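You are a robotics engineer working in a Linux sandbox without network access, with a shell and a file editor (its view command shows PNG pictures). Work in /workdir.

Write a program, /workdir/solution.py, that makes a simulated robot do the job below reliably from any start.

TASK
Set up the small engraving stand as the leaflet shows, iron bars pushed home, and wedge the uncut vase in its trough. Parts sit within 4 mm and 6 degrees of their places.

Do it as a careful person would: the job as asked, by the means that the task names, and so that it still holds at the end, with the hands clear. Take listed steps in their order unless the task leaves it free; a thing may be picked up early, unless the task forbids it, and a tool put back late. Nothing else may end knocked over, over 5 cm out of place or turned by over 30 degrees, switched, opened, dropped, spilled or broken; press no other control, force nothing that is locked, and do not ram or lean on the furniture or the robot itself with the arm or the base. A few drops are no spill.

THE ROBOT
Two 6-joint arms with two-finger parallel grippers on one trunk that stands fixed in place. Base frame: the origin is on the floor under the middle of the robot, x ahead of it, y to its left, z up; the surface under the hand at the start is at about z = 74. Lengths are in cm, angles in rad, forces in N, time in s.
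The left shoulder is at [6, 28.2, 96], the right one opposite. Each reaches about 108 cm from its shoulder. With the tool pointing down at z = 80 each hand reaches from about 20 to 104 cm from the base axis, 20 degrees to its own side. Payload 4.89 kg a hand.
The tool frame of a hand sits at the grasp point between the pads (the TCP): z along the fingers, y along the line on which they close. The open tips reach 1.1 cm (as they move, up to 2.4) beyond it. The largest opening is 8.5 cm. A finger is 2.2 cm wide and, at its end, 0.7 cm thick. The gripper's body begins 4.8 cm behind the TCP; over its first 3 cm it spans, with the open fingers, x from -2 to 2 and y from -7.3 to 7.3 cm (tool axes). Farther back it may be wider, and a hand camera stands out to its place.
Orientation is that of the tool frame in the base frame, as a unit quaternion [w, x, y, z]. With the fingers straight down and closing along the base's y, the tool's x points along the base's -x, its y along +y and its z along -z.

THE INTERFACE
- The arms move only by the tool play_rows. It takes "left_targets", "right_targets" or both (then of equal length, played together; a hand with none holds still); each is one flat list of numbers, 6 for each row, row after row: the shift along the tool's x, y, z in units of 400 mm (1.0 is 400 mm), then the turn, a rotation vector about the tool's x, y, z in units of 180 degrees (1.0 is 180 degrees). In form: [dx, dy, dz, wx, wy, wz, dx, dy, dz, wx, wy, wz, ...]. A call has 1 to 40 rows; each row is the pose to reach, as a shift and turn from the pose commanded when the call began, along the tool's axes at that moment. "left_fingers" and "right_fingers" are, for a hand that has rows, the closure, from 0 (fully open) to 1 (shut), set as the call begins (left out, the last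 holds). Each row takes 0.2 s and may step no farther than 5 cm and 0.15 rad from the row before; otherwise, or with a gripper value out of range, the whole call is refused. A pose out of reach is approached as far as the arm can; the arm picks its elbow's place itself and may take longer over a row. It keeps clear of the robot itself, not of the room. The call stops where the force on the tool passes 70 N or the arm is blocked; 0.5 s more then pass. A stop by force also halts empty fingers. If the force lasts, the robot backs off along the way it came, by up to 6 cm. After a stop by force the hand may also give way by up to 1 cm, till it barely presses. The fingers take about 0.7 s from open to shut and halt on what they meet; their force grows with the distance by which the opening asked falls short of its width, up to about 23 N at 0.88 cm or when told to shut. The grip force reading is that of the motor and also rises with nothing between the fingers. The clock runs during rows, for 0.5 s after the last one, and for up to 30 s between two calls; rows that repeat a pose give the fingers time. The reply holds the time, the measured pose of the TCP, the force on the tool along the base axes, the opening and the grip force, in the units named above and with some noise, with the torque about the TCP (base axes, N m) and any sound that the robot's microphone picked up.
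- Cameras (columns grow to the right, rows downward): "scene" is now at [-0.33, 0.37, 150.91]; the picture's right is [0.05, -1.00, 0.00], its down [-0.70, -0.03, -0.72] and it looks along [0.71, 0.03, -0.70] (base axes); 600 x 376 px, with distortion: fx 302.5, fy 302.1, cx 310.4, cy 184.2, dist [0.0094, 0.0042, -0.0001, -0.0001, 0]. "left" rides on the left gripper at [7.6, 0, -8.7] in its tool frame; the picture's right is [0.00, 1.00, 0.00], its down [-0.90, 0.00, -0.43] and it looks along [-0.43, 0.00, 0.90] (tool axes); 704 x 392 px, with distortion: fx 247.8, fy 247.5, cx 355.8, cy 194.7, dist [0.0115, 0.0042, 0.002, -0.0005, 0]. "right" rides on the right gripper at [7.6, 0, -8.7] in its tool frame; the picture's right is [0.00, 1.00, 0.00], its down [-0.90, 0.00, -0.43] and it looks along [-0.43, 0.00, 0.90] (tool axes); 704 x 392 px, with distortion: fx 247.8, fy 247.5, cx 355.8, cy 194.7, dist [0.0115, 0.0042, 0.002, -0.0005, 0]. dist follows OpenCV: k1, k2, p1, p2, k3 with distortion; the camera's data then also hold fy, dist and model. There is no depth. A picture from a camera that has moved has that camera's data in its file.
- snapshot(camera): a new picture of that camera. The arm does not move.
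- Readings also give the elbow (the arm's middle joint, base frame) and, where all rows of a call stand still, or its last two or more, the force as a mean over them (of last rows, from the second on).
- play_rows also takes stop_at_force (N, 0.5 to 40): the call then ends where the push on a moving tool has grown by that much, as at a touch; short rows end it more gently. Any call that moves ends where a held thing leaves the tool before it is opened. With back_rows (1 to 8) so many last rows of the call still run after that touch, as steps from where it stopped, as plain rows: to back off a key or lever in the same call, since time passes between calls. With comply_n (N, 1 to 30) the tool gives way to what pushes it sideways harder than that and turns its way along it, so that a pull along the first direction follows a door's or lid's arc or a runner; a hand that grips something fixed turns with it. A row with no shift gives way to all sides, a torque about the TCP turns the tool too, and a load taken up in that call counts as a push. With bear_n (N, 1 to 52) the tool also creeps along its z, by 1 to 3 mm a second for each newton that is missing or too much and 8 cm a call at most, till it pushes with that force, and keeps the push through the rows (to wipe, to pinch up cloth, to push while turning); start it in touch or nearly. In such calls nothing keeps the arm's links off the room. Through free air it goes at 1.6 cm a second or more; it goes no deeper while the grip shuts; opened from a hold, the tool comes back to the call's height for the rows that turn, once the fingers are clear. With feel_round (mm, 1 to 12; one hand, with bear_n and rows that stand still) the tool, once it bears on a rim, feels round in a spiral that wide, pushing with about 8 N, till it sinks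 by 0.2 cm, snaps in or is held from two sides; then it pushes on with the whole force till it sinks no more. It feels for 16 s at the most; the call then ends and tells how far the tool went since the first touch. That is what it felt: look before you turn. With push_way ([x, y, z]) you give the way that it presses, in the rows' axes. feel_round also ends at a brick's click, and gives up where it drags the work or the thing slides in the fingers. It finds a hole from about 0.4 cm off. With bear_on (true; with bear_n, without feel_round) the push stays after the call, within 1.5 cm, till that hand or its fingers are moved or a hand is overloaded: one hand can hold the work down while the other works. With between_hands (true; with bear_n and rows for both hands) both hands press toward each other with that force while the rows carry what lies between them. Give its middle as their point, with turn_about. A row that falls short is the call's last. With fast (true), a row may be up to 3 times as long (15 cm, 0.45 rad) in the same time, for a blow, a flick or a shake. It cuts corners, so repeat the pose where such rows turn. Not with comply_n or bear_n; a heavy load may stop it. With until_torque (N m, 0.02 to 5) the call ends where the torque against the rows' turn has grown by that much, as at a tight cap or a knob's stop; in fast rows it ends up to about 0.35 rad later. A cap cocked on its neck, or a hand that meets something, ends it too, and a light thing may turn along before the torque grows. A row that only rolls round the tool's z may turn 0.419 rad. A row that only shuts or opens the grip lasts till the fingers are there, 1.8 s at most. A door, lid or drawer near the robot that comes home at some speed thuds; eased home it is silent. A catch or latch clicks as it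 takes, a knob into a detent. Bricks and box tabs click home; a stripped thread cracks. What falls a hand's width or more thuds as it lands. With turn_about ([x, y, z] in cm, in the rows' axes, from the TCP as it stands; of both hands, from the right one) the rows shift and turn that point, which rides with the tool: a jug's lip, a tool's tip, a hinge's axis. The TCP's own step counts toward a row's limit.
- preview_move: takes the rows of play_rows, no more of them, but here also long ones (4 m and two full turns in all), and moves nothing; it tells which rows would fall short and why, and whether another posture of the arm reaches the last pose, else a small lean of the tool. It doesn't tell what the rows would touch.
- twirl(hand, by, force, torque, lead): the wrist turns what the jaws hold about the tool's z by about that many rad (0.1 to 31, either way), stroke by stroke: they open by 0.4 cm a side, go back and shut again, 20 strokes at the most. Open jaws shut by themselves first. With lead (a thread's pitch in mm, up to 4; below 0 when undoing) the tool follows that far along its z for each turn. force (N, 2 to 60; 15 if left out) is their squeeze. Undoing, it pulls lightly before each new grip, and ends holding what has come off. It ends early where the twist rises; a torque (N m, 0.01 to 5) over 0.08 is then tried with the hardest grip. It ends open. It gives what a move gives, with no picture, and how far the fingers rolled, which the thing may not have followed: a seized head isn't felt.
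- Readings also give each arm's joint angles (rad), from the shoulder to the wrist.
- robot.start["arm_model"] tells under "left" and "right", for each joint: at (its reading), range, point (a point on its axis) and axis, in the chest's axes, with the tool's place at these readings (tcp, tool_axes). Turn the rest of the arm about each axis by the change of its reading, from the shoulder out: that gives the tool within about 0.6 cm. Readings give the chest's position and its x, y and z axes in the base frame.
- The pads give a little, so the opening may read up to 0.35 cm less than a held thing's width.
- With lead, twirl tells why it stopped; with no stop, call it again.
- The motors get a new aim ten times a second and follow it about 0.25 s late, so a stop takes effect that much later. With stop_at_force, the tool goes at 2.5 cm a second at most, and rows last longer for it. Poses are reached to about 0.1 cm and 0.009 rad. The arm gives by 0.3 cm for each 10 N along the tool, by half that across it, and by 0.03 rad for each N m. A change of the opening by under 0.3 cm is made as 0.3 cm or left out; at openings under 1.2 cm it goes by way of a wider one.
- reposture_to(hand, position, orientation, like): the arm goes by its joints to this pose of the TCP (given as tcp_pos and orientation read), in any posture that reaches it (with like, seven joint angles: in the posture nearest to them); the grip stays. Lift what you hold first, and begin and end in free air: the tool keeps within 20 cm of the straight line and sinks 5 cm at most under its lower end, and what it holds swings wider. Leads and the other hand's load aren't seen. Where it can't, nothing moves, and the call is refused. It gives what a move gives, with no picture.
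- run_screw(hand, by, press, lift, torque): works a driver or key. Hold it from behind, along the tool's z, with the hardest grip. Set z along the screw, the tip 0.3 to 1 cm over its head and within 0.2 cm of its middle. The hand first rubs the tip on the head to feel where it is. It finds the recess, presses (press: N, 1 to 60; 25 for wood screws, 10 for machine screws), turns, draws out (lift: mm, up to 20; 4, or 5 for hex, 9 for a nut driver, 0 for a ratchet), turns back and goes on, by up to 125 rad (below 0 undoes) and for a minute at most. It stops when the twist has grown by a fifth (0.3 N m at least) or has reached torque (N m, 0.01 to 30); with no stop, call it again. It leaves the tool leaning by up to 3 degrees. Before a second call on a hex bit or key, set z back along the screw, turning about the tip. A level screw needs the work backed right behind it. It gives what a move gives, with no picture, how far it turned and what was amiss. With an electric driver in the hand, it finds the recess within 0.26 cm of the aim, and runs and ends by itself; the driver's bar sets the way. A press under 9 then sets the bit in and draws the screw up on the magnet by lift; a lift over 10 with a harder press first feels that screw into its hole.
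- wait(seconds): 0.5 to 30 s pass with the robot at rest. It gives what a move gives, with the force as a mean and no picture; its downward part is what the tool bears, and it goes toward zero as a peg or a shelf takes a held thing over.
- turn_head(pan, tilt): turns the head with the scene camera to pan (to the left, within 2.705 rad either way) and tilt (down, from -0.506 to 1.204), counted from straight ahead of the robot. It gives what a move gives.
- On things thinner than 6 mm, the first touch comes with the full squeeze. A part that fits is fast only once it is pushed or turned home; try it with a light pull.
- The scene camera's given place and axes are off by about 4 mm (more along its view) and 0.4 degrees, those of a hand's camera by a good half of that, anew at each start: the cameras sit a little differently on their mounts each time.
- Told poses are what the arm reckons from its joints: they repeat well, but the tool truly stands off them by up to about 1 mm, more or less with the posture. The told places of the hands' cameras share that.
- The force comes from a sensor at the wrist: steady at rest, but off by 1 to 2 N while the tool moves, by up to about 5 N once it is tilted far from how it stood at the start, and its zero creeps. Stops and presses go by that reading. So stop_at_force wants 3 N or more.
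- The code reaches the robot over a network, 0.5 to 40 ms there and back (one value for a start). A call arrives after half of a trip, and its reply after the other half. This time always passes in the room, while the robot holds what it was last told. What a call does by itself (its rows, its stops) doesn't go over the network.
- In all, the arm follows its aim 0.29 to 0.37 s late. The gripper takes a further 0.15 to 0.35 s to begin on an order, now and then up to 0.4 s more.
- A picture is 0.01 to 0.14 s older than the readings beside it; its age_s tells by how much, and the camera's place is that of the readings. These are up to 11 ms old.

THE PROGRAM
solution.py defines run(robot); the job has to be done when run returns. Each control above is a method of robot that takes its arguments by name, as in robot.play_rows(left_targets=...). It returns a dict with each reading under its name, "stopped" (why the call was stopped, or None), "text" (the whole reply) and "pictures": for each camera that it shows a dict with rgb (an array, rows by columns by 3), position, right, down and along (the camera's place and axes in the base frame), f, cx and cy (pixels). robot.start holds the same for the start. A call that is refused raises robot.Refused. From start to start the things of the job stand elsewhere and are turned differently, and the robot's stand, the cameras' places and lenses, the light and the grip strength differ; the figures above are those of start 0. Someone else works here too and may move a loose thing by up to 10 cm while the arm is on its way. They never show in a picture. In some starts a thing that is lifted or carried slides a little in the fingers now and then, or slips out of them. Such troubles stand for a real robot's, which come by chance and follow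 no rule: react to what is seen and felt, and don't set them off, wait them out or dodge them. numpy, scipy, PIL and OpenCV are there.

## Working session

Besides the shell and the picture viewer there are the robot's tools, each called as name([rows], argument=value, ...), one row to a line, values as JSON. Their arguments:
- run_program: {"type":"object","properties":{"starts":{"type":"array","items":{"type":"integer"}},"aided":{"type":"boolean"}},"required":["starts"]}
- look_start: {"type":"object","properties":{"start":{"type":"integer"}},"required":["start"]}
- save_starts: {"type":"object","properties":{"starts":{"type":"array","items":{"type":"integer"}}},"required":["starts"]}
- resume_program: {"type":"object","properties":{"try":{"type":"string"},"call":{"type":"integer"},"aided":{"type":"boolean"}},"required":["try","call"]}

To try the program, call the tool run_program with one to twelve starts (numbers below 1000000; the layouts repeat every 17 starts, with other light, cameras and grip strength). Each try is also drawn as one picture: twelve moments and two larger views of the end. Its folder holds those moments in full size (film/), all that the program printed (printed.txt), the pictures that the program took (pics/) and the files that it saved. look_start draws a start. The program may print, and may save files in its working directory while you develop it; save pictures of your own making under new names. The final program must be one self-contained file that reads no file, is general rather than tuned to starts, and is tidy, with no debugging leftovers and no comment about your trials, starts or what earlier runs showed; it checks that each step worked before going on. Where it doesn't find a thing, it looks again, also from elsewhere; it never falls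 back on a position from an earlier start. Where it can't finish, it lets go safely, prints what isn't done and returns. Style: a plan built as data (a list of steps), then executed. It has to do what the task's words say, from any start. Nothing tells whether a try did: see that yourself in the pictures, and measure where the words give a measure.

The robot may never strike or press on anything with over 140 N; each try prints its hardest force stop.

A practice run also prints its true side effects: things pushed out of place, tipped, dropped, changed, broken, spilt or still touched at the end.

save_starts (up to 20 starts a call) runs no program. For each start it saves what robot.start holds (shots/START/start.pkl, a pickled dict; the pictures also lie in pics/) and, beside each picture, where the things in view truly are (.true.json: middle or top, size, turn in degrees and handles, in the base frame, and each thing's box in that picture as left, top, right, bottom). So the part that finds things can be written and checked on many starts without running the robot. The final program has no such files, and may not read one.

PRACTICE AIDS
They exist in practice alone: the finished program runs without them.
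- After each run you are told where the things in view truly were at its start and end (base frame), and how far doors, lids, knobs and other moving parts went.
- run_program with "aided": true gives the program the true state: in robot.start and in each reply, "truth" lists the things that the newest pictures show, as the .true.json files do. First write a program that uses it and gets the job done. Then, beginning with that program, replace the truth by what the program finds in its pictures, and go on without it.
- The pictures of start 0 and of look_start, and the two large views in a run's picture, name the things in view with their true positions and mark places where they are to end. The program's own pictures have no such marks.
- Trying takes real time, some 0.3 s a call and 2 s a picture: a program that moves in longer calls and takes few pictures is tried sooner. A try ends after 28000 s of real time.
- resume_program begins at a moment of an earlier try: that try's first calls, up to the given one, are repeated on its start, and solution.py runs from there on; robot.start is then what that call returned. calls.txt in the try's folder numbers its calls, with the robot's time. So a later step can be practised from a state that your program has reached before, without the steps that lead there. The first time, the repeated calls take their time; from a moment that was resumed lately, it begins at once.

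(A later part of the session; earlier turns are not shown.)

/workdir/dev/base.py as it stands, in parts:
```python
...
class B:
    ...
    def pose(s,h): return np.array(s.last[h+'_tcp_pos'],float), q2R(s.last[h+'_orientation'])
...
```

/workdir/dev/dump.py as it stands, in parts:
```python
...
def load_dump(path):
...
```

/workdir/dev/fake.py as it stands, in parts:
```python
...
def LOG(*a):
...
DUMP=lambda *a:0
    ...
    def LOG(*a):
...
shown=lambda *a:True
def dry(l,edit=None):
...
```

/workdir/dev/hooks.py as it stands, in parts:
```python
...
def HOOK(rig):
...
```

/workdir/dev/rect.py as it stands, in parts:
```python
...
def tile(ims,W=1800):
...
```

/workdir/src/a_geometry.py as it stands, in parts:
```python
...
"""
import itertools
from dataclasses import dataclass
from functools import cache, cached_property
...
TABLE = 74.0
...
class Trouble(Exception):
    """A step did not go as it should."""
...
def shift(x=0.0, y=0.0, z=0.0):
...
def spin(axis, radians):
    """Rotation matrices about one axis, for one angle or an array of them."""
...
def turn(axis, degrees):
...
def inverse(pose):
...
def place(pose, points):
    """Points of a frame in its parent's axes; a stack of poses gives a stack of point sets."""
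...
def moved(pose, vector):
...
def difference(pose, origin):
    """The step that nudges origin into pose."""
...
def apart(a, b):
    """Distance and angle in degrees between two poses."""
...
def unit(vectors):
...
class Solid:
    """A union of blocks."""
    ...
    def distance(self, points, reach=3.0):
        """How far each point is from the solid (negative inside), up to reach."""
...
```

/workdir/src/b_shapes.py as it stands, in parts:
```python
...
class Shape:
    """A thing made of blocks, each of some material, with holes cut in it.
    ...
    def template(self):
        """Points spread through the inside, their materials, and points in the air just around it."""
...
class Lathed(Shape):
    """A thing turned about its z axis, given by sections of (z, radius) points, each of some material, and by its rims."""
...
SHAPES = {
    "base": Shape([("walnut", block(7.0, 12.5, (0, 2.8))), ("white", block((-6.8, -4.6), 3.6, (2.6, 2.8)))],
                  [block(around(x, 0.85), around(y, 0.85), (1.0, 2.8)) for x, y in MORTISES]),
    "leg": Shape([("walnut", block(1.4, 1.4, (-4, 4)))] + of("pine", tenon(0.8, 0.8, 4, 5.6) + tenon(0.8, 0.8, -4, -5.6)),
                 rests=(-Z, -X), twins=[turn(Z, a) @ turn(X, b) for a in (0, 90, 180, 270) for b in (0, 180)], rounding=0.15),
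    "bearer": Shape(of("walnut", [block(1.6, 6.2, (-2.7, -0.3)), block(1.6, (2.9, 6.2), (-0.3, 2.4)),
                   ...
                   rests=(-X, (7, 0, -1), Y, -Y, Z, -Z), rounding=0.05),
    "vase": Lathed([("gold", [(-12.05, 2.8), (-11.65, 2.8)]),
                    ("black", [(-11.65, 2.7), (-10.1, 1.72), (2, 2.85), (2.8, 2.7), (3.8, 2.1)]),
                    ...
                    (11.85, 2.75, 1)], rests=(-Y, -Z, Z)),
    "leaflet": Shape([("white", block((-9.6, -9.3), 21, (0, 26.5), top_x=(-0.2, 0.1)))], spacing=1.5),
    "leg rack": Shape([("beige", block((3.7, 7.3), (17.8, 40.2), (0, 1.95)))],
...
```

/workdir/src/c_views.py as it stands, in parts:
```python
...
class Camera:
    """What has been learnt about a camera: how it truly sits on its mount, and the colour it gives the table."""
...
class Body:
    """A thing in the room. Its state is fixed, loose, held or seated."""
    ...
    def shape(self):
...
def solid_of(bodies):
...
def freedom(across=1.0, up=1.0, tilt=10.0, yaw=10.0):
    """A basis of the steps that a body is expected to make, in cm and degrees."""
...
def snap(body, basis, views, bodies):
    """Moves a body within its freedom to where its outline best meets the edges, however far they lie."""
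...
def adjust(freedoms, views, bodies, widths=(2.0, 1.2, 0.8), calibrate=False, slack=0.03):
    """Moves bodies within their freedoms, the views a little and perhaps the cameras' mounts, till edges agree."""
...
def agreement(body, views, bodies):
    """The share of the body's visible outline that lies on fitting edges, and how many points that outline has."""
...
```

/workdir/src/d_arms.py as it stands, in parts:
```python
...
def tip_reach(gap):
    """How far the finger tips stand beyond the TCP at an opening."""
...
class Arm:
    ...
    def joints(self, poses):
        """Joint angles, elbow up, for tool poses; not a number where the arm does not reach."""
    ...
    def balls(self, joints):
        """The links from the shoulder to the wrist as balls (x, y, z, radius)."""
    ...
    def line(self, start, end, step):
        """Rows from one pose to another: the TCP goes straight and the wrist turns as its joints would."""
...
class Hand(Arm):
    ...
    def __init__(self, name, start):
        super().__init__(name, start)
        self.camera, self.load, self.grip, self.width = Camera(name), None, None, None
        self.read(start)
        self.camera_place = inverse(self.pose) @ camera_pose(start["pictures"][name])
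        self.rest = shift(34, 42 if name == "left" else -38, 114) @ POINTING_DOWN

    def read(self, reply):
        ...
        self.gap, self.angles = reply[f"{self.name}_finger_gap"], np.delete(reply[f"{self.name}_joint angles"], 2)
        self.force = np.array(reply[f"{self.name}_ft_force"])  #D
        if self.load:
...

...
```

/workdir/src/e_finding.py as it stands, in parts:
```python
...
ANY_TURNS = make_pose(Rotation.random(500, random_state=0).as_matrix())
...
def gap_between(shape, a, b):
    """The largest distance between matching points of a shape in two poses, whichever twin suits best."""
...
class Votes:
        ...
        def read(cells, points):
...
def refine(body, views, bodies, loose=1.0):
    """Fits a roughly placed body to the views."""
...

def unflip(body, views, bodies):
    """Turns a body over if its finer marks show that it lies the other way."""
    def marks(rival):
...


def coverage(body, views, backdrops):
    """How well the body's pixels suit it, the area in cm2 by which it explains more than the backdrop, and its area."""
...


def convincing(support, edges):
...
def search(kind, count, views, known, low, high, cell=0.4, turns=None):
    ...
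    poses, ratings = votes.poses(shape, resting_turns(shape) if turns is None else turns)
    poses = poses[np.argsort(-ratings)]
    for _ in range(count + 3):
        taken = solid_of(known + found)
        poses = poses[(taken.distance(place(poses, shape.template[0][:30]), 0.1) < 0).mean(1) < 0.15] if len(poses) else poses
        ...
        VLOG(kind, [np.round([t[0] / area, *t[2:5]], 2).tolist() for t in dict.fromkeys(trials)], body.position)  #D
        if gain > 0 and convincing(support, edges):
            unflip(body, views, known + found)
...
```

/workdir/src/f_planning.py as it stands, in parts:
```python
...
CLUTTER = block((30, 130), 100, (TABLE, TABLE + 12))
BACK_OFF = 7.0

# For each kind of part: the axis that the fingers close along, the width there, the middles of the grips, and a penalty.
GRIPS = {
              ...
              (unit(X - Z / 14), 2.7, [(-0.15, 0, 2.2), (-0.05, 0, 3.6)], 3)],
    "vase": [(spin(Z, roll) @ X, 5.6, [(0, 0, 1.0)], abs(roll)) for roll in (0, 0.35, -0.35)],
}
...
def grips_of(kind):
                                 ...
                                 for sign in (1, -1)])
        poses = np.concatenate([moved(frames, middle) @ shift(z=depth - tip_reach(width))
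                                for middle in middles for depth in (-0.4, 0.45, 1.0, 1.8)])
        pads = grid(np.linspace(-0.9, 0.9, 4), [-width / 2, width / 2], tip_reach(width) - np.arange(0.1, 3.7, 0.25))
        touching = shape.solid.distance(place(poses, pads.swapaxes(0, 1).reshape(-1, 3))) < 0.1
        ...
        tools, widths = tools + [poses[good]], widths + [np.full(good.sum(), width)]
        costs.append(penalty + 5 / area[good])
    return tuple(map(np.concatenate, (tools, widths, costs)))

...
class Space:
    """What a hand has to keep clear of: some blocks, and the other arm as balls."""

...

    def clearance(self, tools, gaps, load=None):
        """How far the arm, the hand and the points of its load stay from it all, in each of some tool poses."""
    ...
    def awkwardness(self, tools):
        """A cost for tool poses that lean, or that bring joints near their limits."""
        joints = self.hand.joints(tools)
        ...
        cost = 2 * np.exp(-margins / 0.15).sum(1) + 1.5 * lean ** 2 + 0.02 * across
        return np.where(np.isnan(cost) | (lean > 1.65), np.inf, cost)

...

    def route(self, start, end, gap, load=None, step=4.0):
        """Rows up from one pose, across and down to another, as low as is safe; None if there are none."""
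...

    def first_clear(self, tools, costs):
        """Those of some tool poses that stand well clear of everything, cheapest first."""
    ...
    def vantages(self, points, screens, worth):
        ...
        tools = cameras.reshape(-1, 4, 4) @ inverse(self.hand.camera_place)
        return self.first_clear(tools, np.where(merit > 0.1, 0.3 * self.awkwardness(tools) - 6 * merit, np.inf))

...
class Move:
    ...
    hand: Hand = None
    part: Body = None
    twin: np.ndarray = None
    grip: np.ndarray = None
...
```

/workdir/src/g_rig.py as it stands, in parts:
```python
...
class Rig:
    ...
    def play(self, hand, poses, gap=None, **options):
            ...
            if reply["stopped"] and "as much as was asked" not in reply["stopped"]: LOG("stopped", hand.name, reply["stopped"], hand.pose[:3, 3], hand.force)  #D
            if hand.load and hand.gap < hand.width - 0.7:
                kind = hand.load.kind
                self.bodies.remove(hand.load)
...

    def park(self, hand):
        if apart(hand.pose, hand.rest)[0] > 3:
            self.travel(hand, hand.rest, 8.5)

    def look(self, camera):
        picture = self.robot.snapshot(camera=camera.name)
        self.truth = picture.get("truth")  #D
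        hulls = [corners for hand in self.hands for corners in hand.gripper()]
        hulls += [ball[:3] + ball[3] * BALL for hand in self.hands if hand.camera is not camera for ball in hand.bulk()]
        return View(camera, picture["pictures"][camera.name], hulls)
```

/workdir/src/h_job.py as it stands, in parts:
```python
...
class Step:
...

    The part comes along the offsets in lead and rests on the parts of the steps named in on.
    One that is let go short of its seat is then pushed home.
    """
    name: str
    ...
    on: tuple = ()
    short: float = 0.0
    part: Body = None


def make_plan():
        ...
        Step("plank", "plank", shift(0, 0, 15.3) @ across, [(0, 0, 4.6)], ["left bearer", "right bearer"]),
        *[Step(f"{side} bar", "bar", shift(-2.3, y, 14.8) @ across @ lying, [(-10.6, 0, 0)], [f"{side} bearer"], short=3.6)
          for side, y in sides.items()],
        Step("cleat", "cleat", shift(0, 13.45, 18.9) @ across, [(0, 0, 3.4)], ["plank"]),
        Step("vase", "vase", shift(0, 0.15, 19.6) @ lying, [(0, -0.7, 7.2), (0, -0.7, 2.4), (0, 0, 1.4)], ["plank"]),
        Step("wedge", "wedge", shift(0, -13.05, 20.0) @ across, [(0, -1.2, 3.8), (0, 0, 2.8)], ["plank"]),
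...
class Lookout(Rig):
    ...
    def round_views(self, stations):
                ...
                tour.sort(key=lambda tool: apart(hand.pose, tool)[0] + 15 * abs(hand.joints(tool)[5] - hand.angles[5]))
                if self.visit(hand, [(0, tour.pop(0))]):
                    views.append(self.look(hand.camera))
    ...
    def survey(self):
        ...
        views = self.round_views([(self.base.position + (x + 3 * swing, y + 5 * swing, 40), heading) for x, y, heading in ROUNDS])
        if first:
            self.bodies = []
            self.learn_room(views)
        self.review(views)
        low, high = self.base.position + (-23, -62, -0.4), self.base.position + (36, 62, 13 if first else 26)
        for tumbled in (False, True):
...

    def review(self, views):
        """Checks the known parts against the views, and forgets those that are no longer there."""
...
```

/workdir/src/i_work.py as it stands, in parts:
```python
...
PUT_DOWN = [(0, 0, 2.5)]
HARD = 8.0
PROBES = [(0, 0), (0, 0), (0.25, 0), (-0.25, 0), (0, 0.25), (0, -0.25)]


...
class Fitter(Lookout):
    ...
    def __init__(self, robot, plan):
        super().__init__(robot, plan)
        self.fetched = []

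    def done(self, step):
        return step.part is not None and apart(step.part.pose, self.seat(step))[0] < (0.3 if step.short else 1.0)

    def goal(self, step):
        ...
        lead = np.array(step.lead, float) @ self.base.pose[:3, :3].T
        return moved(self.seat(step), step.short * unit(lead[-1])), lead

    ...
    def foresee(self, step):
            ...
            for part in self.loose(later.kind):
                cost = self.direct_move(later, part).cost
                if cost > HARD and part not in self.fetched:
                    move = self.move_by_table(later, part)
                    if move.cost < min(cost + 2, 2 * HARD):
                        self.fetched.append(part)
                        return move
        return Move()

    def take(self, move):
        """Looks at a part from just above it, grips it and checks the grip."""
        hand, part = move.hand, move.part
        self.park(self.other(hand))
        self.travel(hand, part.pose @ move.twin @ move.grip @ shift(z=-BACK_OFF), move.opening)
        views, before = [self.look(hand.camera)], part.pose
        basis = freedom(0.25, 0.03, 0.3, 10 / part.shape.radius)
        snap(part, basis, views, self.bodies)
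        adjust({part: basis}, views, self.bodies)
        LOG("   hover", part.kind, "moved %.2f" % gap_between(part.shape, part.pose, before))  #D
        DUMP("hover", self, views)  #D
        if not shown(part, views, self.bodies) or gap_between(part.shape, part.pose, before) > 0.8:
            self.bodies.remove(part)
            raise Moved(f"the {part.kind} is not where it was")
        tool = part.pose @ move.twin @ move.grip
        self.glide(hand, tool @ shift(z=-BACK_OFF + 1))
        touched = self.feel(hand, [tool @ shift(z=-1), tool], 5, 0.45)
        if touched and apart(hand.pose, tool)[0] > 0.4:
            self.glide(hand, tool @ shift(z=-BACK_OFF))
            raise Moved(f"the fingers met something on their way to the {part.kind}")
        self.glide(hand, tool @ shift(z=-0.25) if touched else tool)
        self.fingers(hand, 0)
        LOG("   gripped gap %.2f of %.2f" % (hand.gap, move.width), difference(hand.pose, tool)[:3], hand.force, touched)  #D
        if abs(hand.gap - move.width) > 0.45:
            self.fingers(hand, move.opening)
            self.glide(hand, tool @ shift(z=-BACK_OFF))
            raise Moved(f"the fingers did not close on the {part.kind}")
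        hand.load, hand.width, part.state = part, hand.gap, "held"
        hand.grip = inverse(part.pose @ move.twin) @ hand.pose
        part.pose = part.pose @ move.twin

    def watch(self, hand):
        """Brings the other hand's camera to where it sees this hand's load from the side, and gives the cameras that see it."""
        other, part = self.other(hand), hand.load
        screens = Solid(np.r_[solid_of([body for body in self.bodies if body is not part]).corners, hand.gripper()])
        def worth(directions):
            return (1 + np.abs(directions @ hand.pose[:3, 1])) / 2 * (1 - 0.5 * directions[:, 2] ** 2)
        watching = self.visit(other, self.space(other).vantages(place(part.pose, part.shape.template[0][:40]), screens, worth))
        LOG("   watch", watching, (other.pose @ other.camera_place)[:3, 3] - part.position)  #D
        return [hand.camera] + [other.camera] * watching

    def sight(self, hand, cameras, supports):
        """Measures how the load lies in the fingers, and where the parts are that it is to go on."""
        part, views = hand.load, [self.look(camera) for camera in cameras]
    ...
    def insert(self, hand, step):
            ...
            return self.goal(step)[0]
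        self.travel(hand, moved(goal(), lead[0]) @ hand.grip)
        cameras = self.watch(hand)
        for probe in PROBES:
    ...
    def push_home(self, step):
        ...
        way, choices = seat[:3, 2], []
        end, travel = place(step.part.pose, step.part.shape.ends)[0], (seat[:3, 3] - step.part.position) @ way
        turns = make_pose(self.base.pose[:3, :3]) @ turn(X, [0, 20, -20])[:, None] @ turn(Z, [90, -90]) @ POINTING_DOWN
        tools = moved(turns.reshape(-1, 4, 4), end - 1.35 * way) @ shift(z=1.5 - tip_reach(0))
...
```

View /tmp/a.png

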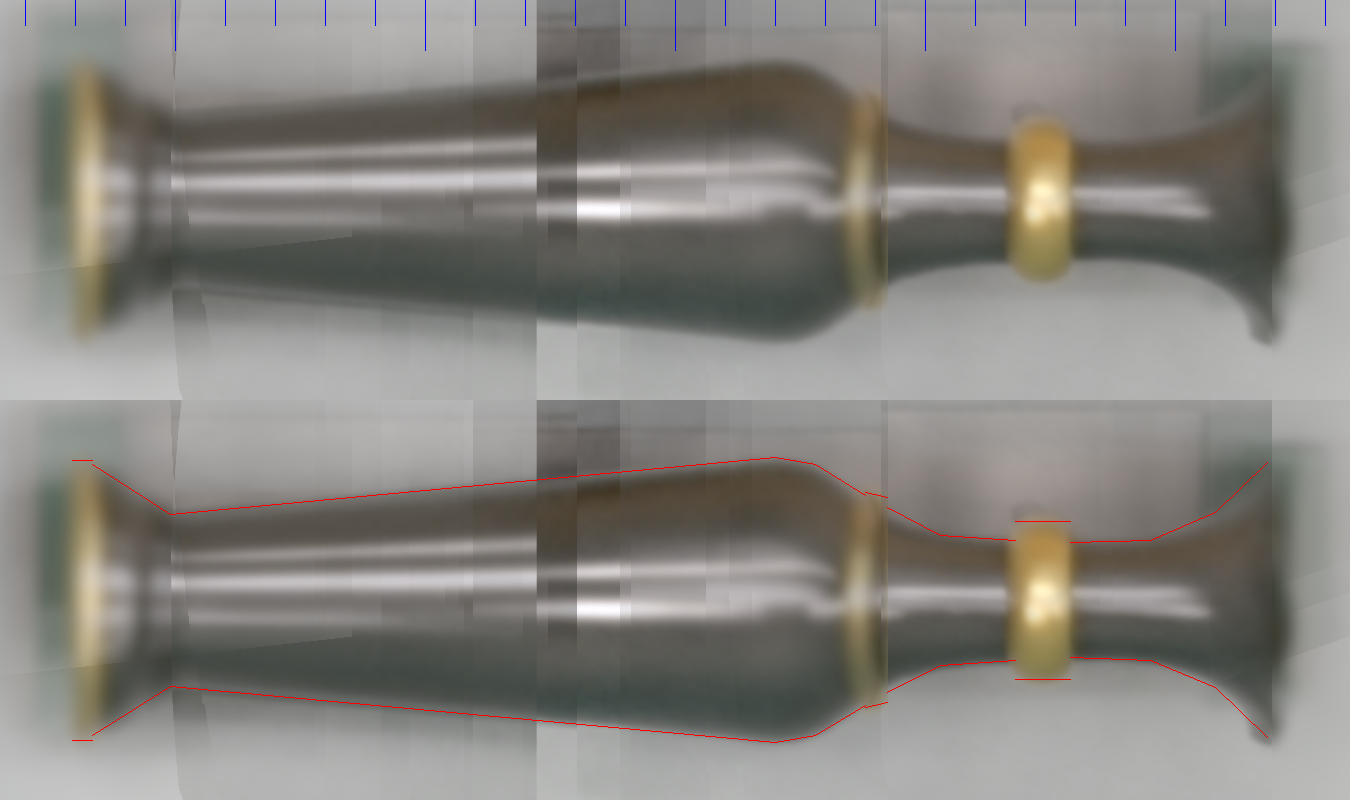

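```bash
cd /workdir && cat > /tmp/b.py <<'EOF'
import sys;sys.path.insert(0,'/workdir/dev')
import dump;from dump import *
for f in ['014_start1/d069_sight','014_start1/d071_sight','014_start1/d073_seated','014_start1/d093_survey','014_start1/d016_survey','014_start1/d067_hover','014_start6/d083_hover','014_start6/d098_survey','014_start6/d016_survey','014_start15/d016_survey']:
    D,V,B=load_dump(f'runs/{f}.pkl')
    vase=[b for b in B if b.kind=='vase'][0]
    t=[t for t in D['truth'] if 'vase' in t['name']]
    c=np.array(t[0]['centre']) if t else np.round(B[0].position*2)/2+(-4,-39.5,3.9)
    snap(vase,freedom(.3,.3,2,2),V,B); adjust({B[0]:freedom(.01,.01,.01,.01),vase:freedom(.5,.5,3,3)},V,B,slack=.07); 
    print(f,vase.position-c,vase.pose[:3,2],'%.2f %d'%agreement(vase,V,B))
EOF
OMP_NUM_THREADS=1 python /tmp/b.py
python - <<'EOF'
import re
p='/workdir/src/b_shapes.py'; s=open(p).read()
a=s.index('    "vase": Lathed('); b=s.index('    "leaflet": Shape(')
s=s[:a]+'''    "vase": Lathed([("gold", [(-12.05, 2.85), (-11.55, 2.85)]),
                    ("black", [(-11.55, 2.6), (-10.9, 2.05), (-10.1, 1.72), (2, 2.85), (2.8, 2.7), (3.6, 2.2)]),
                    ("gold", [(3.6, 2.2), (4.25, 2.0)]), ("black", [(4.25, 1.75), (5.3, 1.3), (6.75, 1.2)]),
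                    ("gold", [(6.75, 1.58), (7.9, 1.58)]),
                    ("black", [(7.9, 1.17), (9.5, 1.2), (10.8, 1.7), (11.6, 2.6), (12.05, 2.9)])],
                   [(-12.0, 2.8, -1), (-11.55, 2.8, 1), (3.65, 2.15, -1), (4.15, 2.05, 1), (6.88, 1.47, -1),
                    (7.78, 1.47, 1), (11.65, 2.85, -1), (12.0, 2.85, 1)], rests=(-Y, -Z, Z)),
'''+s[b:]
open(p,'w').write(s)
EOF
echo; OMP_NUM_THREADS=1 python /tmp/b.py
```

```text
014_start1/d069_sight [-0.12  0.01  0.15] [ 0.01 -1.    0.09] 0.25 208
014_start1/d071_sight [-0.02 -0.25  0.02] [-0.   -1.    0.03] 0.32 209
014_start1/d073_seated [-0.02  0.05  0.03] [-0.01 -1.    0.01] 0.32 286
014_start1/d093_survey [-0.07  0.01  0.1 ] [ 0.   -1.   -0.02] 0.29 1132
014_start1/d016_survey [-0.03 -0.02 -0.03] [1.   0.   0.02] 0.41 1404
014_start1/d067_hover [-0.03 -0.09 -0.04] [1.   0.   0.03] 0.34 147
014_start6/d083_hover [ 0.3  -0.15 -0.45] [ 1.   -0.    0.05] 0.34 149
014_start6/d098_survey [-0.03 -0.02 -0.03] [0.33 0.62 0.71] 0.29 1486
014_start6/d016_survey [ 0.03 -0.1  -0.05] [1.   0.01 0.01] 0.38 1369
014_start15/d016_survey [-0.09 -0.01 -0.08] [1.   0.   0.01] 0.42 1353

014_start1/d069_sight [-0.02 -0.18  0.06] [ 0.   -0.99  0.1 ] 0.29 228
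014_start1/d071_sight [-0.01 -0.19  0.03] [-0.   -1.    0.03] 0.31 226
014_start1/d073_seated [-0.01 -0.07 -0.01] [-0.   -1.   -0.02] 0.35 315
014_start1/d093_survey [-0.08 -0.02  0.12] [ 0.   -1.   -0.02] 0.28 1209
014_start1/d016_survey [-0.05 -0.04 -0.08] [ 1.   -0.    0.01] 0.39 1490
014_start1/d067_hover [ 0.12 -0.09 -0.05] [1. 0. 0.] 0.37 154
014_start6/d083_hover [ 0.48 -0.13 -0.49] [ 1.   -0.    0.02] 0.37 155
014_start6/d098_survey [-0.05  0.04  0.01] [0.32 0.62 0.71] 0.30 1582
014_start6/d016_survey [ 0.   -0.13 -0.12] [1.   0.   0.01] 0.35 1454
014_start15/d016_survey [-0.11 -0.05 -0.15] [1.   0.   0.01] 0.39 1450
```

```bash
cd /workdir && python - <<'EOF'
def sub(path, old, new, count=1):
    s=open(path).read(); assert s.count(old)>=1, (path, old[:60]); open(path,'w').write(s.replace(old,new,count))
def between(path, a, b, new):
    s=open(path).read(); i=s.index(a); j=s.index(b,i) if b else len(s); open(path,'w').write(s[:i]+new+s[j:])
import builtins
open('/workdir/dev/ed.py','w').write('''def sub(path, old, new, count=1):
    path='/workdir/src/'+path+'.py'
    s=open(path).read(); assert s.count(old)>=1, (path, old[:60]); open(path,'w').write(s.replace(old,new,count))
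def between(path, a, b, new):
    path='/workdir/src/'+path+'.py'
    s=open(path).read(); i=s.index(a); j=s.index(b,i) if b else len(s); open(path,'w').write(s[:i]+new+s[j:])
''')
EOF
cat > /tmp/e.py <<'EOF'
import sys;sys.path.insert(0,'/workdir/dev')
from ed import *
# ---- finding
between('e_finding','def unflip(','def coverage(','''def marks(body, views, bodies):
    """How many more points of a body's outline lie on edges than would by chance."""
    share, count = agreement(body, views, bodies)
    return (share - 0.2) * count


def unflip(body, views, bodies):
    """Turns a body over if its finer marks show that it lies the other way."""
    rivals = [Body(body.kind, body.pose @ flip) for flip in [np.eye(4), *body.shape.flips]]
    if len(rivals) > 1:
        doubt = 0.002 * agreement(body, views, bodies)[1]
        body.pose = max(rivals, key=lambda rival: marks(rival, views, bodies)
                        - doubt * rival.pose[2, :3] @ rival.shape.rests[0]).pose


def supported(shape, poses, bodies, points, reach):
    """Whether a shape, in each of some poses, has some of its points within reach of the table or of a body."""
    props, points = solid_of([body for body in bodies if body.kind != "leaflet"]), place(poses, points)
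    return np.minimum(points[..., 2] - TABLE, props.distance(points, reach)).min(-1) < reach


''')
sub('e_finding','''    poses = poses[np.argsort(-ratings)]
''','''    poses = poses[np.argsort(-ratings)]
    poses = poses[supported(poses, shape.template[0][:30], known, 2.5)]
''')
sub('e_finding','''def supported(shape, poses, bodies, points, reach):
    """Whether a shape, in each of some poses, has some of its points within reach of the table or of a body."""''','''def supported(poses, points, bodies, reach):
    """Whether, in each of some poses, any of some points are within reach of the table or of a body."""''')
sub('e_finding','''        if gain > 0 and convincing(support, edges):''','''        if gain > 0 and convincing(support, edges) and supported(body.pose, shape.points, known + found, 0.9):''')
# ---- planning
sub('f_planning','''    "vase": [(spin(Z, roll) @ X, 5.6, [(0, 0, 1.0)], abs(roll)) for roll in (0, 0.35, -0.35)],''',
'''    "vase": [(spin(Z, roll) @ X, 5.0, [(0, 0, -2.2)], abs(roll)) for roll in (0, 0.35, -0.35)] + [(X, 5.6, [(0, 0, 1.0)], 5)],''')
sub('f_planning','''        poses = np.concatenate([moved(frames, middle) @ shift(z=depth - tip_reach(width))
                                for middle in middles for depth in (-0.4, 0.45, 1.0, 1.8)])
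''','''        poses = np.concatenate([moved(frames, middle) @ shift(z=depth - tip_reach(width)) for middle in middles for depth in DEPTHS])
        shallow = isinstance(shape, Lathed) * np.tile(np.repeat(1.5 / np.abs(DEPTHS), len(frames)), len(middles))
''')
sub('f_planning','costs.append(penalty + 5 / area[good])','costs.append(penalty + 5 / area[good] + shallow[good] - shallow.min())')
sub('f_planning','BACK_OFF = 7.0\n','BACK_OFF = 7.0\nDEPTHS = (-0.4, 0.5, 1.0, 1.8)\n')
between('f_planning','''    """What a hand has to keep clear of: some''','    def clearance(','''    """What a hand has to keep clear of: some blocks, and the other arm as balls. Poses that failed are shunned."""

    def __init__(self, hand, blocks, other_arm):
        self.hand, self.solid, self.other_arm = hand, Solid(blocks), other_arm

    def cluttered(self):
        """This space without the layer above the table in which a loose thing may stand."""
        return Space(self.hand, np.r_[self.solid.corners, [CLUTTER]], self.other_arm)

''')
sub('f_planning','''some blocks, and the other arm as balls. Poses that failed are shunned."""''','''some blocks, and the other arm as balls."""''')
sub('f_planning','''        """A cost for tool poses that lean, or that bring joints near their limits."""''','''        """A cost for tool poses that lean, that bring joints near their limits, or that are like one that failed."""''')
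sub('f_planning','''        return np.where(np.isnan(cost) | (lean > 1.65), np.inf, cost)''','''        for failed in self.hand.failures:
            cost += 3 * (np.abs(tools - failed) < (0.4, 0.4, 0.4, 2.5)).all((1, 2))
        return np.where(np.isnan(cost) | (lean > 1.65), np.inf, cost)''')
between('f_planning','    def route(','    def first_clear(','''    def route(self, end, gap, load=None, step=4.0):
        """Rows up from where the hand is, and rows on across and down to a pose, as low as is safe; None if there are none."""
        free, ups, downs = self.cluttered(), self.ways_up(self.hand.pose, self.hand.gap, load), self.ways_up(end, gap, load)
        pairs = sorted(itertools.product(ups, downs), key=lambda pair: pair[0][0] + pair[1][0])
        pairs = [pairs[i] for i in np.unique(np.geomspace(1, len(pairs), 40).astype(int)) - 1] if pairs else []
        middle = moved(self.hand.rest, (14, -0.4 * self.hand.rest[1, 3], 0))
        for vias in ([], [middle]):
            for (_, up), (_, down) in pairs:
                corners = [up[-1], *vias, down[-1]]
                across = np.concatenate([self.hand.line(a, b, step) for a, b in zip(corners, corners[1:])])
                if all(free.clearance(across, width, load).min() > 1.9 for width in {gap, self.hand.gap}):
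                    return up[1:], np.concatenate([across, down[-1:], down[::-1]])
        return None

''')
sub('f_planning','np.where(merit > 0.1,','np.where(merit > 0.15 * merit.max(),')
sub('d_arms','''        self.camera, self.load, self.grip, self.width = Camera(name), None, None, None
''','''        self.camera, self.load, self.grip, self.width = Camera(name), None, None, None
        self.attempt, self.failures = None, []
''')
sub('d_arms','''        self.force = np.array(reply[f"{self.name}_ft_force"])  #D''','''        self.force = np.r_[reply[f"{self.name}_ft_force"], reply[f"{self.name}_wrist_torque"]]  #D''')
# ---- rig
sub('g_rig','''            if hand.load and hand.gap < hand.width - 0.7:
''','''            if hand.load and (hand.gap < hand.width - 0.7 or "left the tool" in (reply["stopped"] or "")):
                LOG("DROP", hand.load.kind, hand.load.position - self.base.position, "gap", hand.gap, hand.width, reply["stopped"])  #D
''')
between('g_rig','    def route(','    def park(','''    def route(self, hand, pose, gap):
        load = place(inverse(hand.grip), hand.load.shape.points) if hand.load else None
        return self.space(hand).route(pose, hand.gap if gap is None else gap, load, 3.0 if hand.load else 4.0)

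    def visit(self, hand, poses, gap=None):
        """Takes the hand to the first of some poses that it has a clear way to, and tells whether there was one."""
        for pose in poses:
            way = self.route(hand, pose, gap)
            if way:
                up, onward = way
                if len(up):
                    self.arrive(hand, up)
                self.arrive(hand, onward, gap=gap)
                return True
        return False

    def travel(self, hand, pose, gap=None):
        """Takes the hand to a pose by a clear way, and sets its opening on the way."""
        if not self.visit(hand, [pose], gap):
            raise Trouble(f"there is no clear way for the {hand.name} hand")

''')
between('g_rig','    def park(','    def look(','''    def park(self, hand):
        """Takes an empty hand to its rest; where it has no clear way, it first feels its way out."""
        for way_out in (-hand.pose[:3, 2], Z, -X, Z):
            if apart(hand.pose, hand.rest)[0] < 3 or self.visit(hand, [hand.rest], 8.5):
                return
            self.feel(hand, [moved(hand.pose, 6 * way_out)], 8, 0.5)
        self.travel(hand, hand.rest, 8.5)

''')
sub('h_job','self.visit(hand, [(0, tour.pop(0))])','self.visit(hand, [tour.pop(0)])')
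sub('h_job','''    The part comes along the offsets in lead and rests on the parts of the steps named in on.
    One that is let go short of its seat is then pushed home.
''','''    The part comes along the offsets in lead, tipped by slant degrees, and rests on the parts of the steps named in on.
    One that is let go short of its seat is then pushed home.
''')
sub('h_job','''    short: float = 0.0
''','''    short: float = 0.0
    slant: float = 0.0
''')
sub('h_job','shift(-2.3, y, 14.8) @ across @ lying, [(-10.6, 0, 0)], [f"{side} bearer"], short=3.6)','shift(-2.1, y, 14.8) @ across @ lying, [(-10.6, 0, 0)], [f"{side} bearer"], short=3.8)')
sub('h_job','[(0, -0.7, 7.2), (0, -0.7, 2.4), (0, 0, 1.4)], ["plank"]),','''
             [(0, -0.7, 7.5), (0, -0.7, 0.65), (0, 0.35, 0.65), (0, 0, 0.6)], ["plank"], slant=-2.5),''')
sub('h_job','@ lying, \n','@ lying,\n')
between('h_job','        self.review(views)\n','        if first:\n            freedoms','''        self.review(views, 13 if first else 26)
''')
between('h_job','    def review(',None,'''    def missing(self, kind):
        return PARTS[kind] - sum(body.kind == kind for body in self.bodies)

    def seek(self, views, height):
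        """Seeks the missing parts up to some height over the table: first as they would rest, then in any pose."""
        low, high = self.base.position + (-23, -62, -0.4), self.base.position + (36, 62, height)
        for turns in (None, ANY_TURNS):
            for kind in filter(self.missing, PARTS):
                self.bodies += search(kind, self.missing(kind), views, self.bodies, low, high, turns=turns)

    def review(self, views, height):
        """Checks the known parts against the views, forgets those that are no longer there, and seeks the missing."""
        for body in self.loose():
            refine(body, views, self.bodies, 0.5)
            if not shown(body, views, self.bodies):
                self.bodies.remove(body)
        self.seek(views, height)
        bearing, count = set(), len(self.bodies)
        for step in reversed(self.plan):
            if step.part and (step.name in bearing or self.in_place(step, views)):
                bearing.update(step.on)
        if len(self.bodies) < count:
            self.seek(views, height)
        for step in self.plan:
            if not step.part and step.begun and all(self.steps[name].part for name in step.on):
                self.adopt(step, views)

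    def adopt(self, step, views):
        """Checks whether a part that was lost has come to rest in the step's seat."""
        bodies = self.bodies
        near = [body for body in self.loose(step.kind) if apart(body.pose, self.seat(step))[0] < body.shape.radius + 2]
        if near or self.missing(step.kind):
            self.bodies = [body for body in bodies if body not in near[:1]]
            if not self.in_place(step, views):
                self.bodies = bodies

    def in_place(self, step, views):
        """Looks whether a part is in the step's seat, or a bar anywhere in its hole. One seen near by counts as loose."""
        seat, others = self.seat(step), [body for body in self.bodies if body is not step.part]
        seen, tilt = Body(step.kind, seat), 15 / SHAPES[step.kind].radius
        basis = freedom(0.3, 0.5, tilt, tilt)
        if step.short:
            seen = max((Body(step.kind, seat @ shift(z=-out)) for out in np.arange(0, 12, 0.4)),
                       key=lambda rival: marks(rival, views, others))
            basis = np.c_[freedom(0.06, 0.06, 0.6, 0.6)[:, 1:], np.r_[0.4 * seat[:3, 2], 0, 0, 0]]
        snap(seen, basis, views, others)
        adjust({self.base: freedom(0.01, 0.01, 0.01, 0.01), seen: basis}, views, others + [seen], slack=0.07)
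        offset = difference(seen.pose, seat)
        LOG("   in place", step.name, offset[:3], np.degrees(offset[3:]).round(1))  #D
        step.part, self.bodies = None, others
        if shown(seen, views, others):
            self.bodies = others + [seen]
            if step.short or (np.linalg.norm(offset[:3]) < 0.33 and gap_between(seen.shape, seen.pose, seat) < 0.8):
                step.part, seen.state = seen, "seated"
                seen.pose = seat @ shift(z=offset[:3] @ seat[:3, 2]) if step.short else seat
        return step.part is not None
''')
sub('h_job','''    part: Body = None
''','''    begun: bool = False
    part: Body = None
''')
# ---- work
sub('i_work','''        return step.part is not None and apart(step.part.pose, self.seat(step))[0] < (0.3 if step.short else 1.0)
''','''        return step.part is not None and (not step.short or self.standing_out(step) < 0.25)

    def standing_out(self, step):
        """How far a bar is from home."""
        return -(inverse(self.seat(step)) @ step.part.pose)[2, 3]
''')
sub('i_work','return moved(self.seat(step), step.short * unit(lead[-1])), lead','return moved(self.seat(step) @ turn(X, step.slant), step.short * unit(lead[-1])), lead')
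sub('i_work','''                cost = self.direct_move(later, part).cost
                if cost > HARD and part not in self.fetched:
                    move = self.move_by_table(later, part)
                    if move.cost < min(cost + 2, 2 * HARD):
                        self.fetched.append(part)
                        return move
''','''                cost = 0 if (part, len(self.loose()) // 3) in self.foreseen else self.direct_move(later, part).cost
                if cost > HARD:
                    move = self.move_by_table(later, part)
                    if move.cost < min(cost + 2, 2 * HARD):
                        self.foreseen.update((part, stage) for stage in range(len(self.plan)))
                        return move
                self.foreseen.add((part, len(self.loose()) // 3))
''')
sub('i_work','self.fetched = []','self.foreseen = set()')
sub('i_work','''        self.park(self.other(hand))
        self.travel(hand, part.pose @ move.twin @ move.grip @ shift(z=-BACK_OFF), move.opening)
''','''        hand.attempt = part.pose @ move.twin @ move.grip
        self.park(self.other(hand))
        self.travel(hand, hand.attempt @ shift(z=-BACK_OFF), move.opening)
''')
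sub('i_work','''        watching = self.visit(other, self.space(other).vantages(place(part.pose, part.shape.template[0][:40]), screens, worth))
''','''        vantages = self.space(other).vantages(place(part.pose, part.shape.template[0][:40]), screens, worth)
        watching = self.visit(other, (pose for _, pose in itertools.islice(vantages, 0, 40, 4)))
''')
sub('i_work','''        self.travel(hand, moved(goal(), lead[0]) @ hand.grip)
        cameras''','''        step.begun, hand.attempt = True, goal() @ hand.grip
        self.travel(hand, moved(goal(), lead[0]) @ hand.grip)
        LOG("   carried", hand.force)  #D
        cameras''')
sub('i_work','''        end, travel = place(step.part.pose, step.part.shape.ends)[0], (seat[:3, 3] - step.part.position) @ way
''','''        end, travel = place(step.part.pose, step.part.shape.ends)[0], self.standing_out(step)
''')
between('i_work','''        self.park(self.other(hand))
        self.travel(hand, moved(tool, -1.5 * way), 0)''',None,'''        self.park(self.other(hand))
        self.travel(hand, moved(tool, -1.5 * way), 0)
        for beyond in (0.4, 0.7):
            felt = self.feel(hand, [moved(tool, (travel + beyond) * way)], 6)
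            LOG("   push", step.name, felt, "pushed %.2f of %.2f" % ((hand.pose[:3, 3] - tool[:3, 3]) @ way, travel), hand.force)  #D
            self.glide(hand, moved(hand.pose, -0.8 * way), 0.1)
            self.glide(hand, moved(hand.pose, -1.5 * way), 0.5)
            views = [self.look(hand.camera)]
            DUMP("pushed", self, views)  #D
            if not self.in_place(step, views):
                break
            if self.done(step):
                return
        hand.attempt = tool
        raise Trouble(f"the {step.name} did not go home")

    def set_aside(self, hand):
        """Lowers the load at some free place on the table until it touches, and lets go."""
        part, space = hand.load, self.space(hand)
        for height in (0.3, 1, 3, 7):
            for poses in self.free_places(part):
                tools = moved((poses[:, None] @ part.shape.twins).reshape(-1, 4, 4), height * Z) @ hand.grip
                costs = space.putting(tools, np.full(len(tools), hand.width), PUT_DOWN)
                tools = tools[np.argsort(costs)[:min(5, np.isfinite(costs).sum())]]
                if self.visit(hand, moved(tools, part.shape.radius * Z)):
                    self.feel(hand, [moved(hand.pose, -(part.shape.radius + height + 1) * Z)], 4, 0.4)
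                    return self.let_go(hand, part.pose, "loose")
        raise Trouble(f"there is no place to lay the {part.kind}")

    def free_hands(self):
        """Lays aside whatever is held, and takes both hands to their rests."""
        for hand in sorted(self.hands, key=lambda hand: hand.load is not None):
            if hand.load:
                self.set_aside(hand)
            self.park(hand)

    def note(self, trouble):
        """Reports some trouble, and keeps in mind the tool pose that was being tried unless a part merely slipped."""
        print(f"Trouble: {trouble}")
        LOG("TROUBLE", repr(trouble), TRACE(trouble))  #D
        for hand in self.hands:
            if hand.attempt is not None and not isinstance(trouble, Dropped):
                hand.failures.append(hand.attempt)
            hand.attempt = None

    def work(self):
        """Does the next thing that the plan asks for, and tells whether a last look shows it all done."""
        step = next((step for step in self.plan if not self.done(step)), None)
        if step is None:
            self.survey()
            return all(map(self.done, self.plan))
        if step.part:
            self.push_home(step)
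        else:
            self.fit(step)
        for hand in self.hands:
            hand.attempt = None
        return False


def run(robot):
    plan = make_plan()
    fitter = Fitter(robot, plan)
    HOOK(fitter)  #D
    unsure, furthest, patience = True, 0, PATIENCE
    while patience > 0:
        try:
            if unsure:
                fitter.free_hands()
                fitter.survey()
                unsure = False
            if fitter.work():
                print("The stand is set up and the vase is wedged in its trough.")
                return
            patience -= 0.5
        except Exception as trouble:
            fitter.note(trouble)
            unsure, patience = True, patience - 1
        if sum(map(fitter.done, plan)) > furthest:
            furthest, patience = furthest + 1, PATIENCE
    with contextlib.suppress(Trouble):
        fitter.free_hands()
    print("Not done:", ", ".join(step.name for step in plan if not fitter.done(step)) or "the last check")
''')
sub('i_work','HARD = 8.0\n','HARD = 8.0\nPATIENCE = 9\n')
sub('a_geometry','import itertools\n','import contextlib\nimport itertools\n')
EOF
python /tmp/e.py && cat >> dev/hooks.py <<'EOF'
def TRACE(e):
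    import traceback
    return '' if isinstance(e,Trouble) else ''.join(traceback.format_exception(e))
EOF
cat dev/fake.py; cat dev/t_find.py; ls /tmp/found*
```

```text
# kinematic dry run of the planner on the found layouts
exec(open('/workdir/dev/lib.py').read()); exec(open('/workdir/dev/hooks.py').read())
import pickle
QUIET='-q' in sys.argv
def LOG(*a):
    if not a[0].startswith('  ') or (not QUIET and a[0].strip() in('watch',)): print(' ','%.0f'%time.process_time(),*a,flush=True)
DUMP=lambda *a:0
if QUIET:
    def DESCRIBE(m):
        a=lambda t:round(float(np.degrees(np.arccos(-t[2,2].clip(-1,1)))))
        return '%s%.1f(%d>%d%s)'%(m.hand.name[0].upper(),m.cost,a(m.part.pose@m.twin@m.grip),a(m.goal@m.grip),'n' if m.opening<m.width+1.5 else '')
    def LOG(*a):
        if not a[0].startswith('  '): print(a[0].split()[-1][:3],*a[1:],end=' ',flush=True)
        elif a[0].strip()=='watch' and not a[1]: print('NOWATCH',end=' ')

class Fake:
    Refused=KeyError
    def __init__(s,start): s.start=start; s.r=dict(start); s.A={h:Arm(h,start) for h in('left','right')}; s.rows=0; s.calls=0
    def play_rows(s,**k):
        h='left' if 'left_targets' in k else 'right'; R=np.reshape(k[h+'_targets'],(-1,6)); s.rows+=len(R); s.calls+=1
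        rel=make_pose(Rotation.from_rotvec(R[:,3:]*np.pi).as_matrix(),R[:,:3]*40); P=np.r_[[np.eye(4)],rel]
        for a,b in zip(P,P[1:]): d=apart(a,b); assert d[0]<5 and d[1]<8.59,d
        T=tp(s.r,h)@rel; q=s.A[h].joints(T)
        if np.isnan(q).any(): print('   UNREACHABLE rows',h,np.isnan(q[:,0]).sum()); q=np.nan_to_num(q)
        T=T[-1]; s.r[h+'_tcp_pos']=T[:3,3]; s.r[h+'_orientation']=np.roll(Rotation.from_matrix(T[:3,:3]).as_quat(),1); s.r[h+'_joint angles']=np.insert(q[-1],2,0)
        if h+'_fingers' in k: s.r[h+'_finger_gap']=max(8.5*(1-k[h+'_fingers']),s.w)
        s.r['stopped']=None; return s.r
snap=adjust=refine=lambda *a,**k:None
shown=lambda *a:True
def dry(l,edit=None):
    t0=time.process_time();P,T,C=load(l); robot=Fake(P[0][3]|{'pictures':{c:p for c,p,_,_ in P[:3]}}); robot.w=0
    plan=make_plan(); f=Fitter(robot,plan); f.look=lambda c:None; f.busy=None
    B=pickle.load(open(f'/tmp/found{l}.pkl','rb')); 
    f.bodies=[Body(k,shift(*C) if k in FIXTURES+('base',) else p,'loose' if k in PARTS else 'fixed') for k,p in B]; f.base=f.bodies[0]
    for b in f.loose(): settle(b,f.bodies)
    if edit: edit(f)
    take=f.take
    def t(m): robot.w=m.width; take(m); robot.w=0
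    f.take=t; let=f.let_go
    def lg(h,pose,state):
        b=let(h,pose,state)
        if state=='loose': b.pose=moved(b.pose,(TABLE-lowest(b))*Z)
        return b
    f.let_go=lg
    print(l,end=': ')
    for h in f.hands: f.park(h)
    try:
        for n in range(20):
            step=next((s for s in plan if not f.done(s)),None)
            if not step: break
            f.push_home(step) if step.part else f.fit(step)
    except Trouble as e: print('  TROUBLE',step.name,e)
    print('  cpu %.0f'%(time.process_time()-t0))
if __name__=='__main__':
    for l in [int(a) for a in sys.argv[1:] if a[0]!='-'] or range(17): dry(l)
exec(open('/workdir/dev/lib.py').read())
import pickle
VERB='-v' in sys.argv
def VLOG(*a):
    if VERB or a[0]=='flip': print('    ',*a,end='\n' if VERB else '')
for l in [int(a) for a in sys.argv[1:] if a[0]!='-'] or range(17):
    V,T,C=views(l); t0=time.time(); S=V[3]; V=V[4:]
    base,=search('base',1,[S],[],(40,-40,TABLE),(100,30,TABLE+4),0.6,resting_turns(SHAPES['base'],(-30,30))) or [None]
    print(l,'base',base and base.position-C, 't %.1f'%(time.time()-t0))
    base.state='fixed'; snap(base,freedom(.7,0,0,2),V,[]); 
    adjust({base:freedom(1,0.02,0.02,2)},V,[base],(4,3,2,1.2),True)
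    for v in V: v.refresh()
    B=[base]+[Body(k,base.pose,'fixed') for k in FIXTURES]
    c=base.position;Q=[]
    B+=search('leaflet',1,V,B,c+(5,-45,-1),c+(50,45,29),1.0,resting_turns(SHAPES['leaflet'],(-30,30)))
    for k,n in(('plank',1),('vase',1),('wedge',1),('bearer',2),('leg',4),('cleat',1),('bar',2)):
        bd=[v.render(B) for v in V]; F=search(k,n,V,B,c+(-23,-60,-.4),c+(34,60,13)); B+=F
        Q.append(k+' '+' '.join('%.2f/%.2f'%(coverage(b,V,bd)[0],agreement(b,V,B)[0]) for b in F))
    t1=time.time()-t0
    adjust({b:freedom(.5,0.02,0.05,5) if b is base or settle(b,B) else freedom(.5,.5,5,5) for b in B if b.kind in('base','leg','bearer','cleat','plank','wedge')},V,B,(1.2,.8),True)
    print('  ',*Q, 'plank up %.0f'%[b for b in B if b.kind=='plank'][0].pose[2,2]);out=[];worst=0
    for t in T:
        if t['kind'] in('show','leaflet'): continue
        cand=[b for b in B if b.kind==t['kind']]
        if not cand: out.append('MISS '+t['kind']); continue
        cen=lambda b:b.position+([0,0,13.3] if b.kind=='leaflet' else 0)
        b=min(cand,key=lambda b:np.linalg.norm(cen(b)-t['centre'])); d=cen(b)-t['centre']
        if np.abs(d).max()>0.16: out.append('%s %s'%(t['kind'],d))
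    w=[b for b in B if b.kind=='wedge']
    print('   t %.0f base'%t1,base.position-C,'wedge down',w and -w[0].pose[2,:3],out)
    pickle.dump([(b.kind,b.pose) for b in B],open(f'/tmp/found{l}.pkl','wb'))
    if VERB: cv2.imwrite('/workdir/pics/a.png',tile([draw(V[i],[(b.kind,b.pose) for b in B],2)[::-1,::-1][100:600,250:1150] for i in (2,3,5,8,10,12)]))
/tmp/found0.pkl
/tmp/found1.pkl
/tmp/found10.pkl
/tmp/found11.pkl
/tmp/found12.pkl
/tmp/found13.pkl
/tmp/found14.pkl
/tmp/found15.pkl
/tmp/found16.pkl
/tmp/found2.pkl
/tmp/found3.pkl
/tmp/found4.pkl
/tmp/found5.pkl
/tmp/found6.pkl
/tmp/found7.pkl
/tmp/found8.pkl
/tmp/found9.pkl
```

```bash
cd /workdir && cat > /tmp/e.py <<'EOF'
import sys;sys.path.insert(0,'/workdir/dev')
from ed import *
between('i_work','''                cost = 0 if (part,''','''        return Move()

    def take(''','''                cost = 0 if part in self.fetched else self.direct_move(later, part).cost
                if cost > HARD:
                    move = self.move_by_table(later, part)
                    if move.cost < min(cost + 2, 2 * HARD):
                        self.fetched.append(part)
                        return move
''')
sub('i_work','self.foreseen = set()','self.fetched = []')
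s=open('/workdir/dev/fake.py').read()
s=s.replace("    f.let_go=lg\n","""    f.let_go=lg
    def ip(step,views):
        if len(views)==1 and step.short: step.part.pose=f.seat(step)
        return True
    f.in_place=ip
""").replace("s.r['stopped']=None;","s.r['stopped']=None; s.r.setdefault('left_wrist_torque',[0]*3);")
open('/workdir/dev/fake.py','w').write(s)
EOF
python /tmp/e.py; export OMP_NUM_THREADS=1; (timeout 560 python dev/fake.py -q 0 1 2 3 4 > /tmp/f1.txt 2>&1 &  timeout 560 python dev/t_find.py > /tmp/f2.txt 2>&1; wait); cat /tmp/f1.txt; grep "   t " /tmp/f2.txt; grep -c "plank up 1" /tmp/f2.txt
```

```text
0: leg by table wedge L12.1(40>40) leg L1.5(0>0) leg L1.7(10>10) leg L1.6(10>10) leg L2.0(10>10) bea L2.6(0>0) bea R2.6(0>0) pla R2.9(10>10) bar L5.9(0>0) bar L8.8(4>11n) cle L3.4(10>10) vas R4.1(9>7) wed L6.5(40>50)   cpu 94
1: leg R1.5(0>0) leg L1.9(0>0) leg L1.5(0>0) leg L2.0(0>0) bea R2.6(0>0) bea R2.7(0>0) pla R3.1(10>10n) bar L5.9(0>0) bar R7.5(1>0) cle R3.1(30>30) vas R3.7(0>2) wed L7.7(30>60)   TROUBLE wedge there is no clear way for the left hand
  cpu 34
2: leg by table wedge R8.9(0>0) NOWATCH leg L1.5(0>0) leg L1.6(0>0) leg L1.5(0>0) leg L1.6(0>0) bea L2.7(0>0) bea R2.9(0>0) pla R2.4(0>0) bar L7.4(1>0) bar L7.8(1>0) cle L2.2(10>10) vas R3.8(1>2) wed R6.2(40>50)   cpu 50
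3: leg by table wedge R9.3(0>0) NOWATCH leg L1.7(0>0) leg R1.8(10>10) leg L1.6(0>0) leg R2.1(0>0) bea R2.6(0>0) bea R2.6(0>0) pla R2.3(10>10) bar L7.5(16>0) bar L8.4(1>0) cle R4.2(40>40) vas R3.6(0>2) wed R6.3(40>50)   cpu 139
4: leg L1.5(0>0) leg L1.6(0>0) leg L1.5(0>0) leg L1.6(0>0) bea L2.7(0>0) bea R2.9(10>10) pla R2.1(0>0) bar L7.5(1>0) bar by table bar L22.9(52>51n) bar L7.3(1>0) cle R2.3(0>0) vas R3.8(0>2) wed R6.2(40>50)   cpu 89
   t 34 base [-0.01  0.03 -0.02] wedge down [-1. -0. -0.] ['bar [-0.16  0.08 -0.01]', 'bar [-0.17  0.08  0.02]']
   t 33 base [ 0.   -0.07 -0.03] wedge down [-1.  0. -0.] ['plank [ 0.02 -0.18  0.03]']
   t 31 base [-0.01  0.02 -0.03] wedge down [-1. -0.  0.] []
   t 31 base [-0.12  0.06 -0.03] wedge down [-1. -0.  0.] ['leg [-0.18  0.15 -0.  ]']
   t 31 base [-0.05  0.05 -0.02] wedge down [-1. -0. -0.] ['leg [ 0.01  0.17 -0.01]']
   t 31 base [ 0.05  0.07 -0.03] wedge down [-1.  0. -0.] ['leg [0.05 0.17 0.01]']
   t 28 base [ 0.08 -0.02 -0.03] wedge down [-1.  0.  0.] ['leg [0.04 0.19 0.  ]']
   t 29 base [ 0.06  0.04 -0.03] wedge down [-1. -0.  0.] []
   t 22 base [ 0.01 -0.02 -0.03] wedge down [-1.  0.  0.] []
   t 30 base [-0.05 -0.02 -0.03] wedge down [-1.  0.  0.] ['bar [-0.07  0.11 -0.17]']
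   t 34 base [ 0.04  0.04 -0.03] wedge down [-1. -0.  0.] []
   t 32 base [-0.   -0.02 -0.02] wedge down [-1.  0.  0.] []
   t 28 base [-0.07  0.03 -0.03] wedge down [-1.  0.  0.] []
   t 21 base [ 0.    0.01 -0.02] wedge down [-0. -1. -0.] []
   t 31 base [ 0.07  0.11 -0.02] wedge down [-1. -0.  0.] []
   t 31 base [ 2.34  0.03 -0.02] wedge down [-1. -0. -0.] ['leg [-0.03  0.2   0.  ]', 'bar [-0.21  0.11  0.14]', 'bar [-0.21  0.07  0.16]']
   t 32 base [ 0.    0.08 -0.03] wedge down [-1. -0. -0.] ['leg [-0.02  0.23  0.  ]', 'bar [-0.03  0.17 -0.09]']
17
```

```bash
cd /workdir && cat > /tmp/e.py <<'EOF'
import sys;sys.path.insert(0,'/workdir/dev')
from ed import *
sub('f_planning','''shallow[good] - shallow.min())
    return tuple(map(np.concatenate, (tools, widths, costs)))''','''shallow[good])
    tools, widths, costs = map(np.concatenate, (tools, widths, costs))
    return tools, widths, costs - costs.min()''')
sub('i_work','HARD = 8.0','HARD = 7.0')
EOF
python /tmp/e.py; cat > /tmp/a.py <<'EOF'
import sys,traceback;sys.argv=['x','-q'];__name__='m'
exec(open('/workdir/dev/fake.py').read())
old=Rig.travel
def tr(s,h,pose,gap=None):
    try: old(s,h,pose,gap)
    except Trouble:
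        load=place(inverse(h.grip), h.load.shape.points) if h.load else None
        sp=s.space(h); g=h.gap if gap is None else gap
        U,Dn=sp.ways_up(h.pose,h.gap,load),sp.ways_up(pose,g,load)
        print('\nload',h.load and h.load.kind,len(U),len(Dn),np.degrees(h.angles).round(),np.degrees(h.joints(pose)).round(),h.pose[:3,3],pose[:3,3])
        for u,d in ((U[0],Dn[0]),(U[-1],Dn[-1]),(U[5],Dn[5])):
            a=h.line(u[1][-1],d[1][-1],3); print(u[0],d[0],sp.cluttered().clearance(a,g,load).round(1))
        raise
Rig.travel=tr
dry(1)
EOF
OMP_NUM_THREADS=1 python /tmp/a.py
```

```text
1: leg by table wedge R7.8(0>0) NOWATCH leg R0.9(0>0) leg L1.3(0>0) leg L0.9(0>0) leg L1.3(0>0) bea R2.0(0>0) bea R2.1(0>0) pla R2.5(10>10n) bar L3.3(0>0) bar R4.9(1>0) cle R2.5(30>30) vas R2.1(0>2) wed R5.6(40>50)   cpu 54
```

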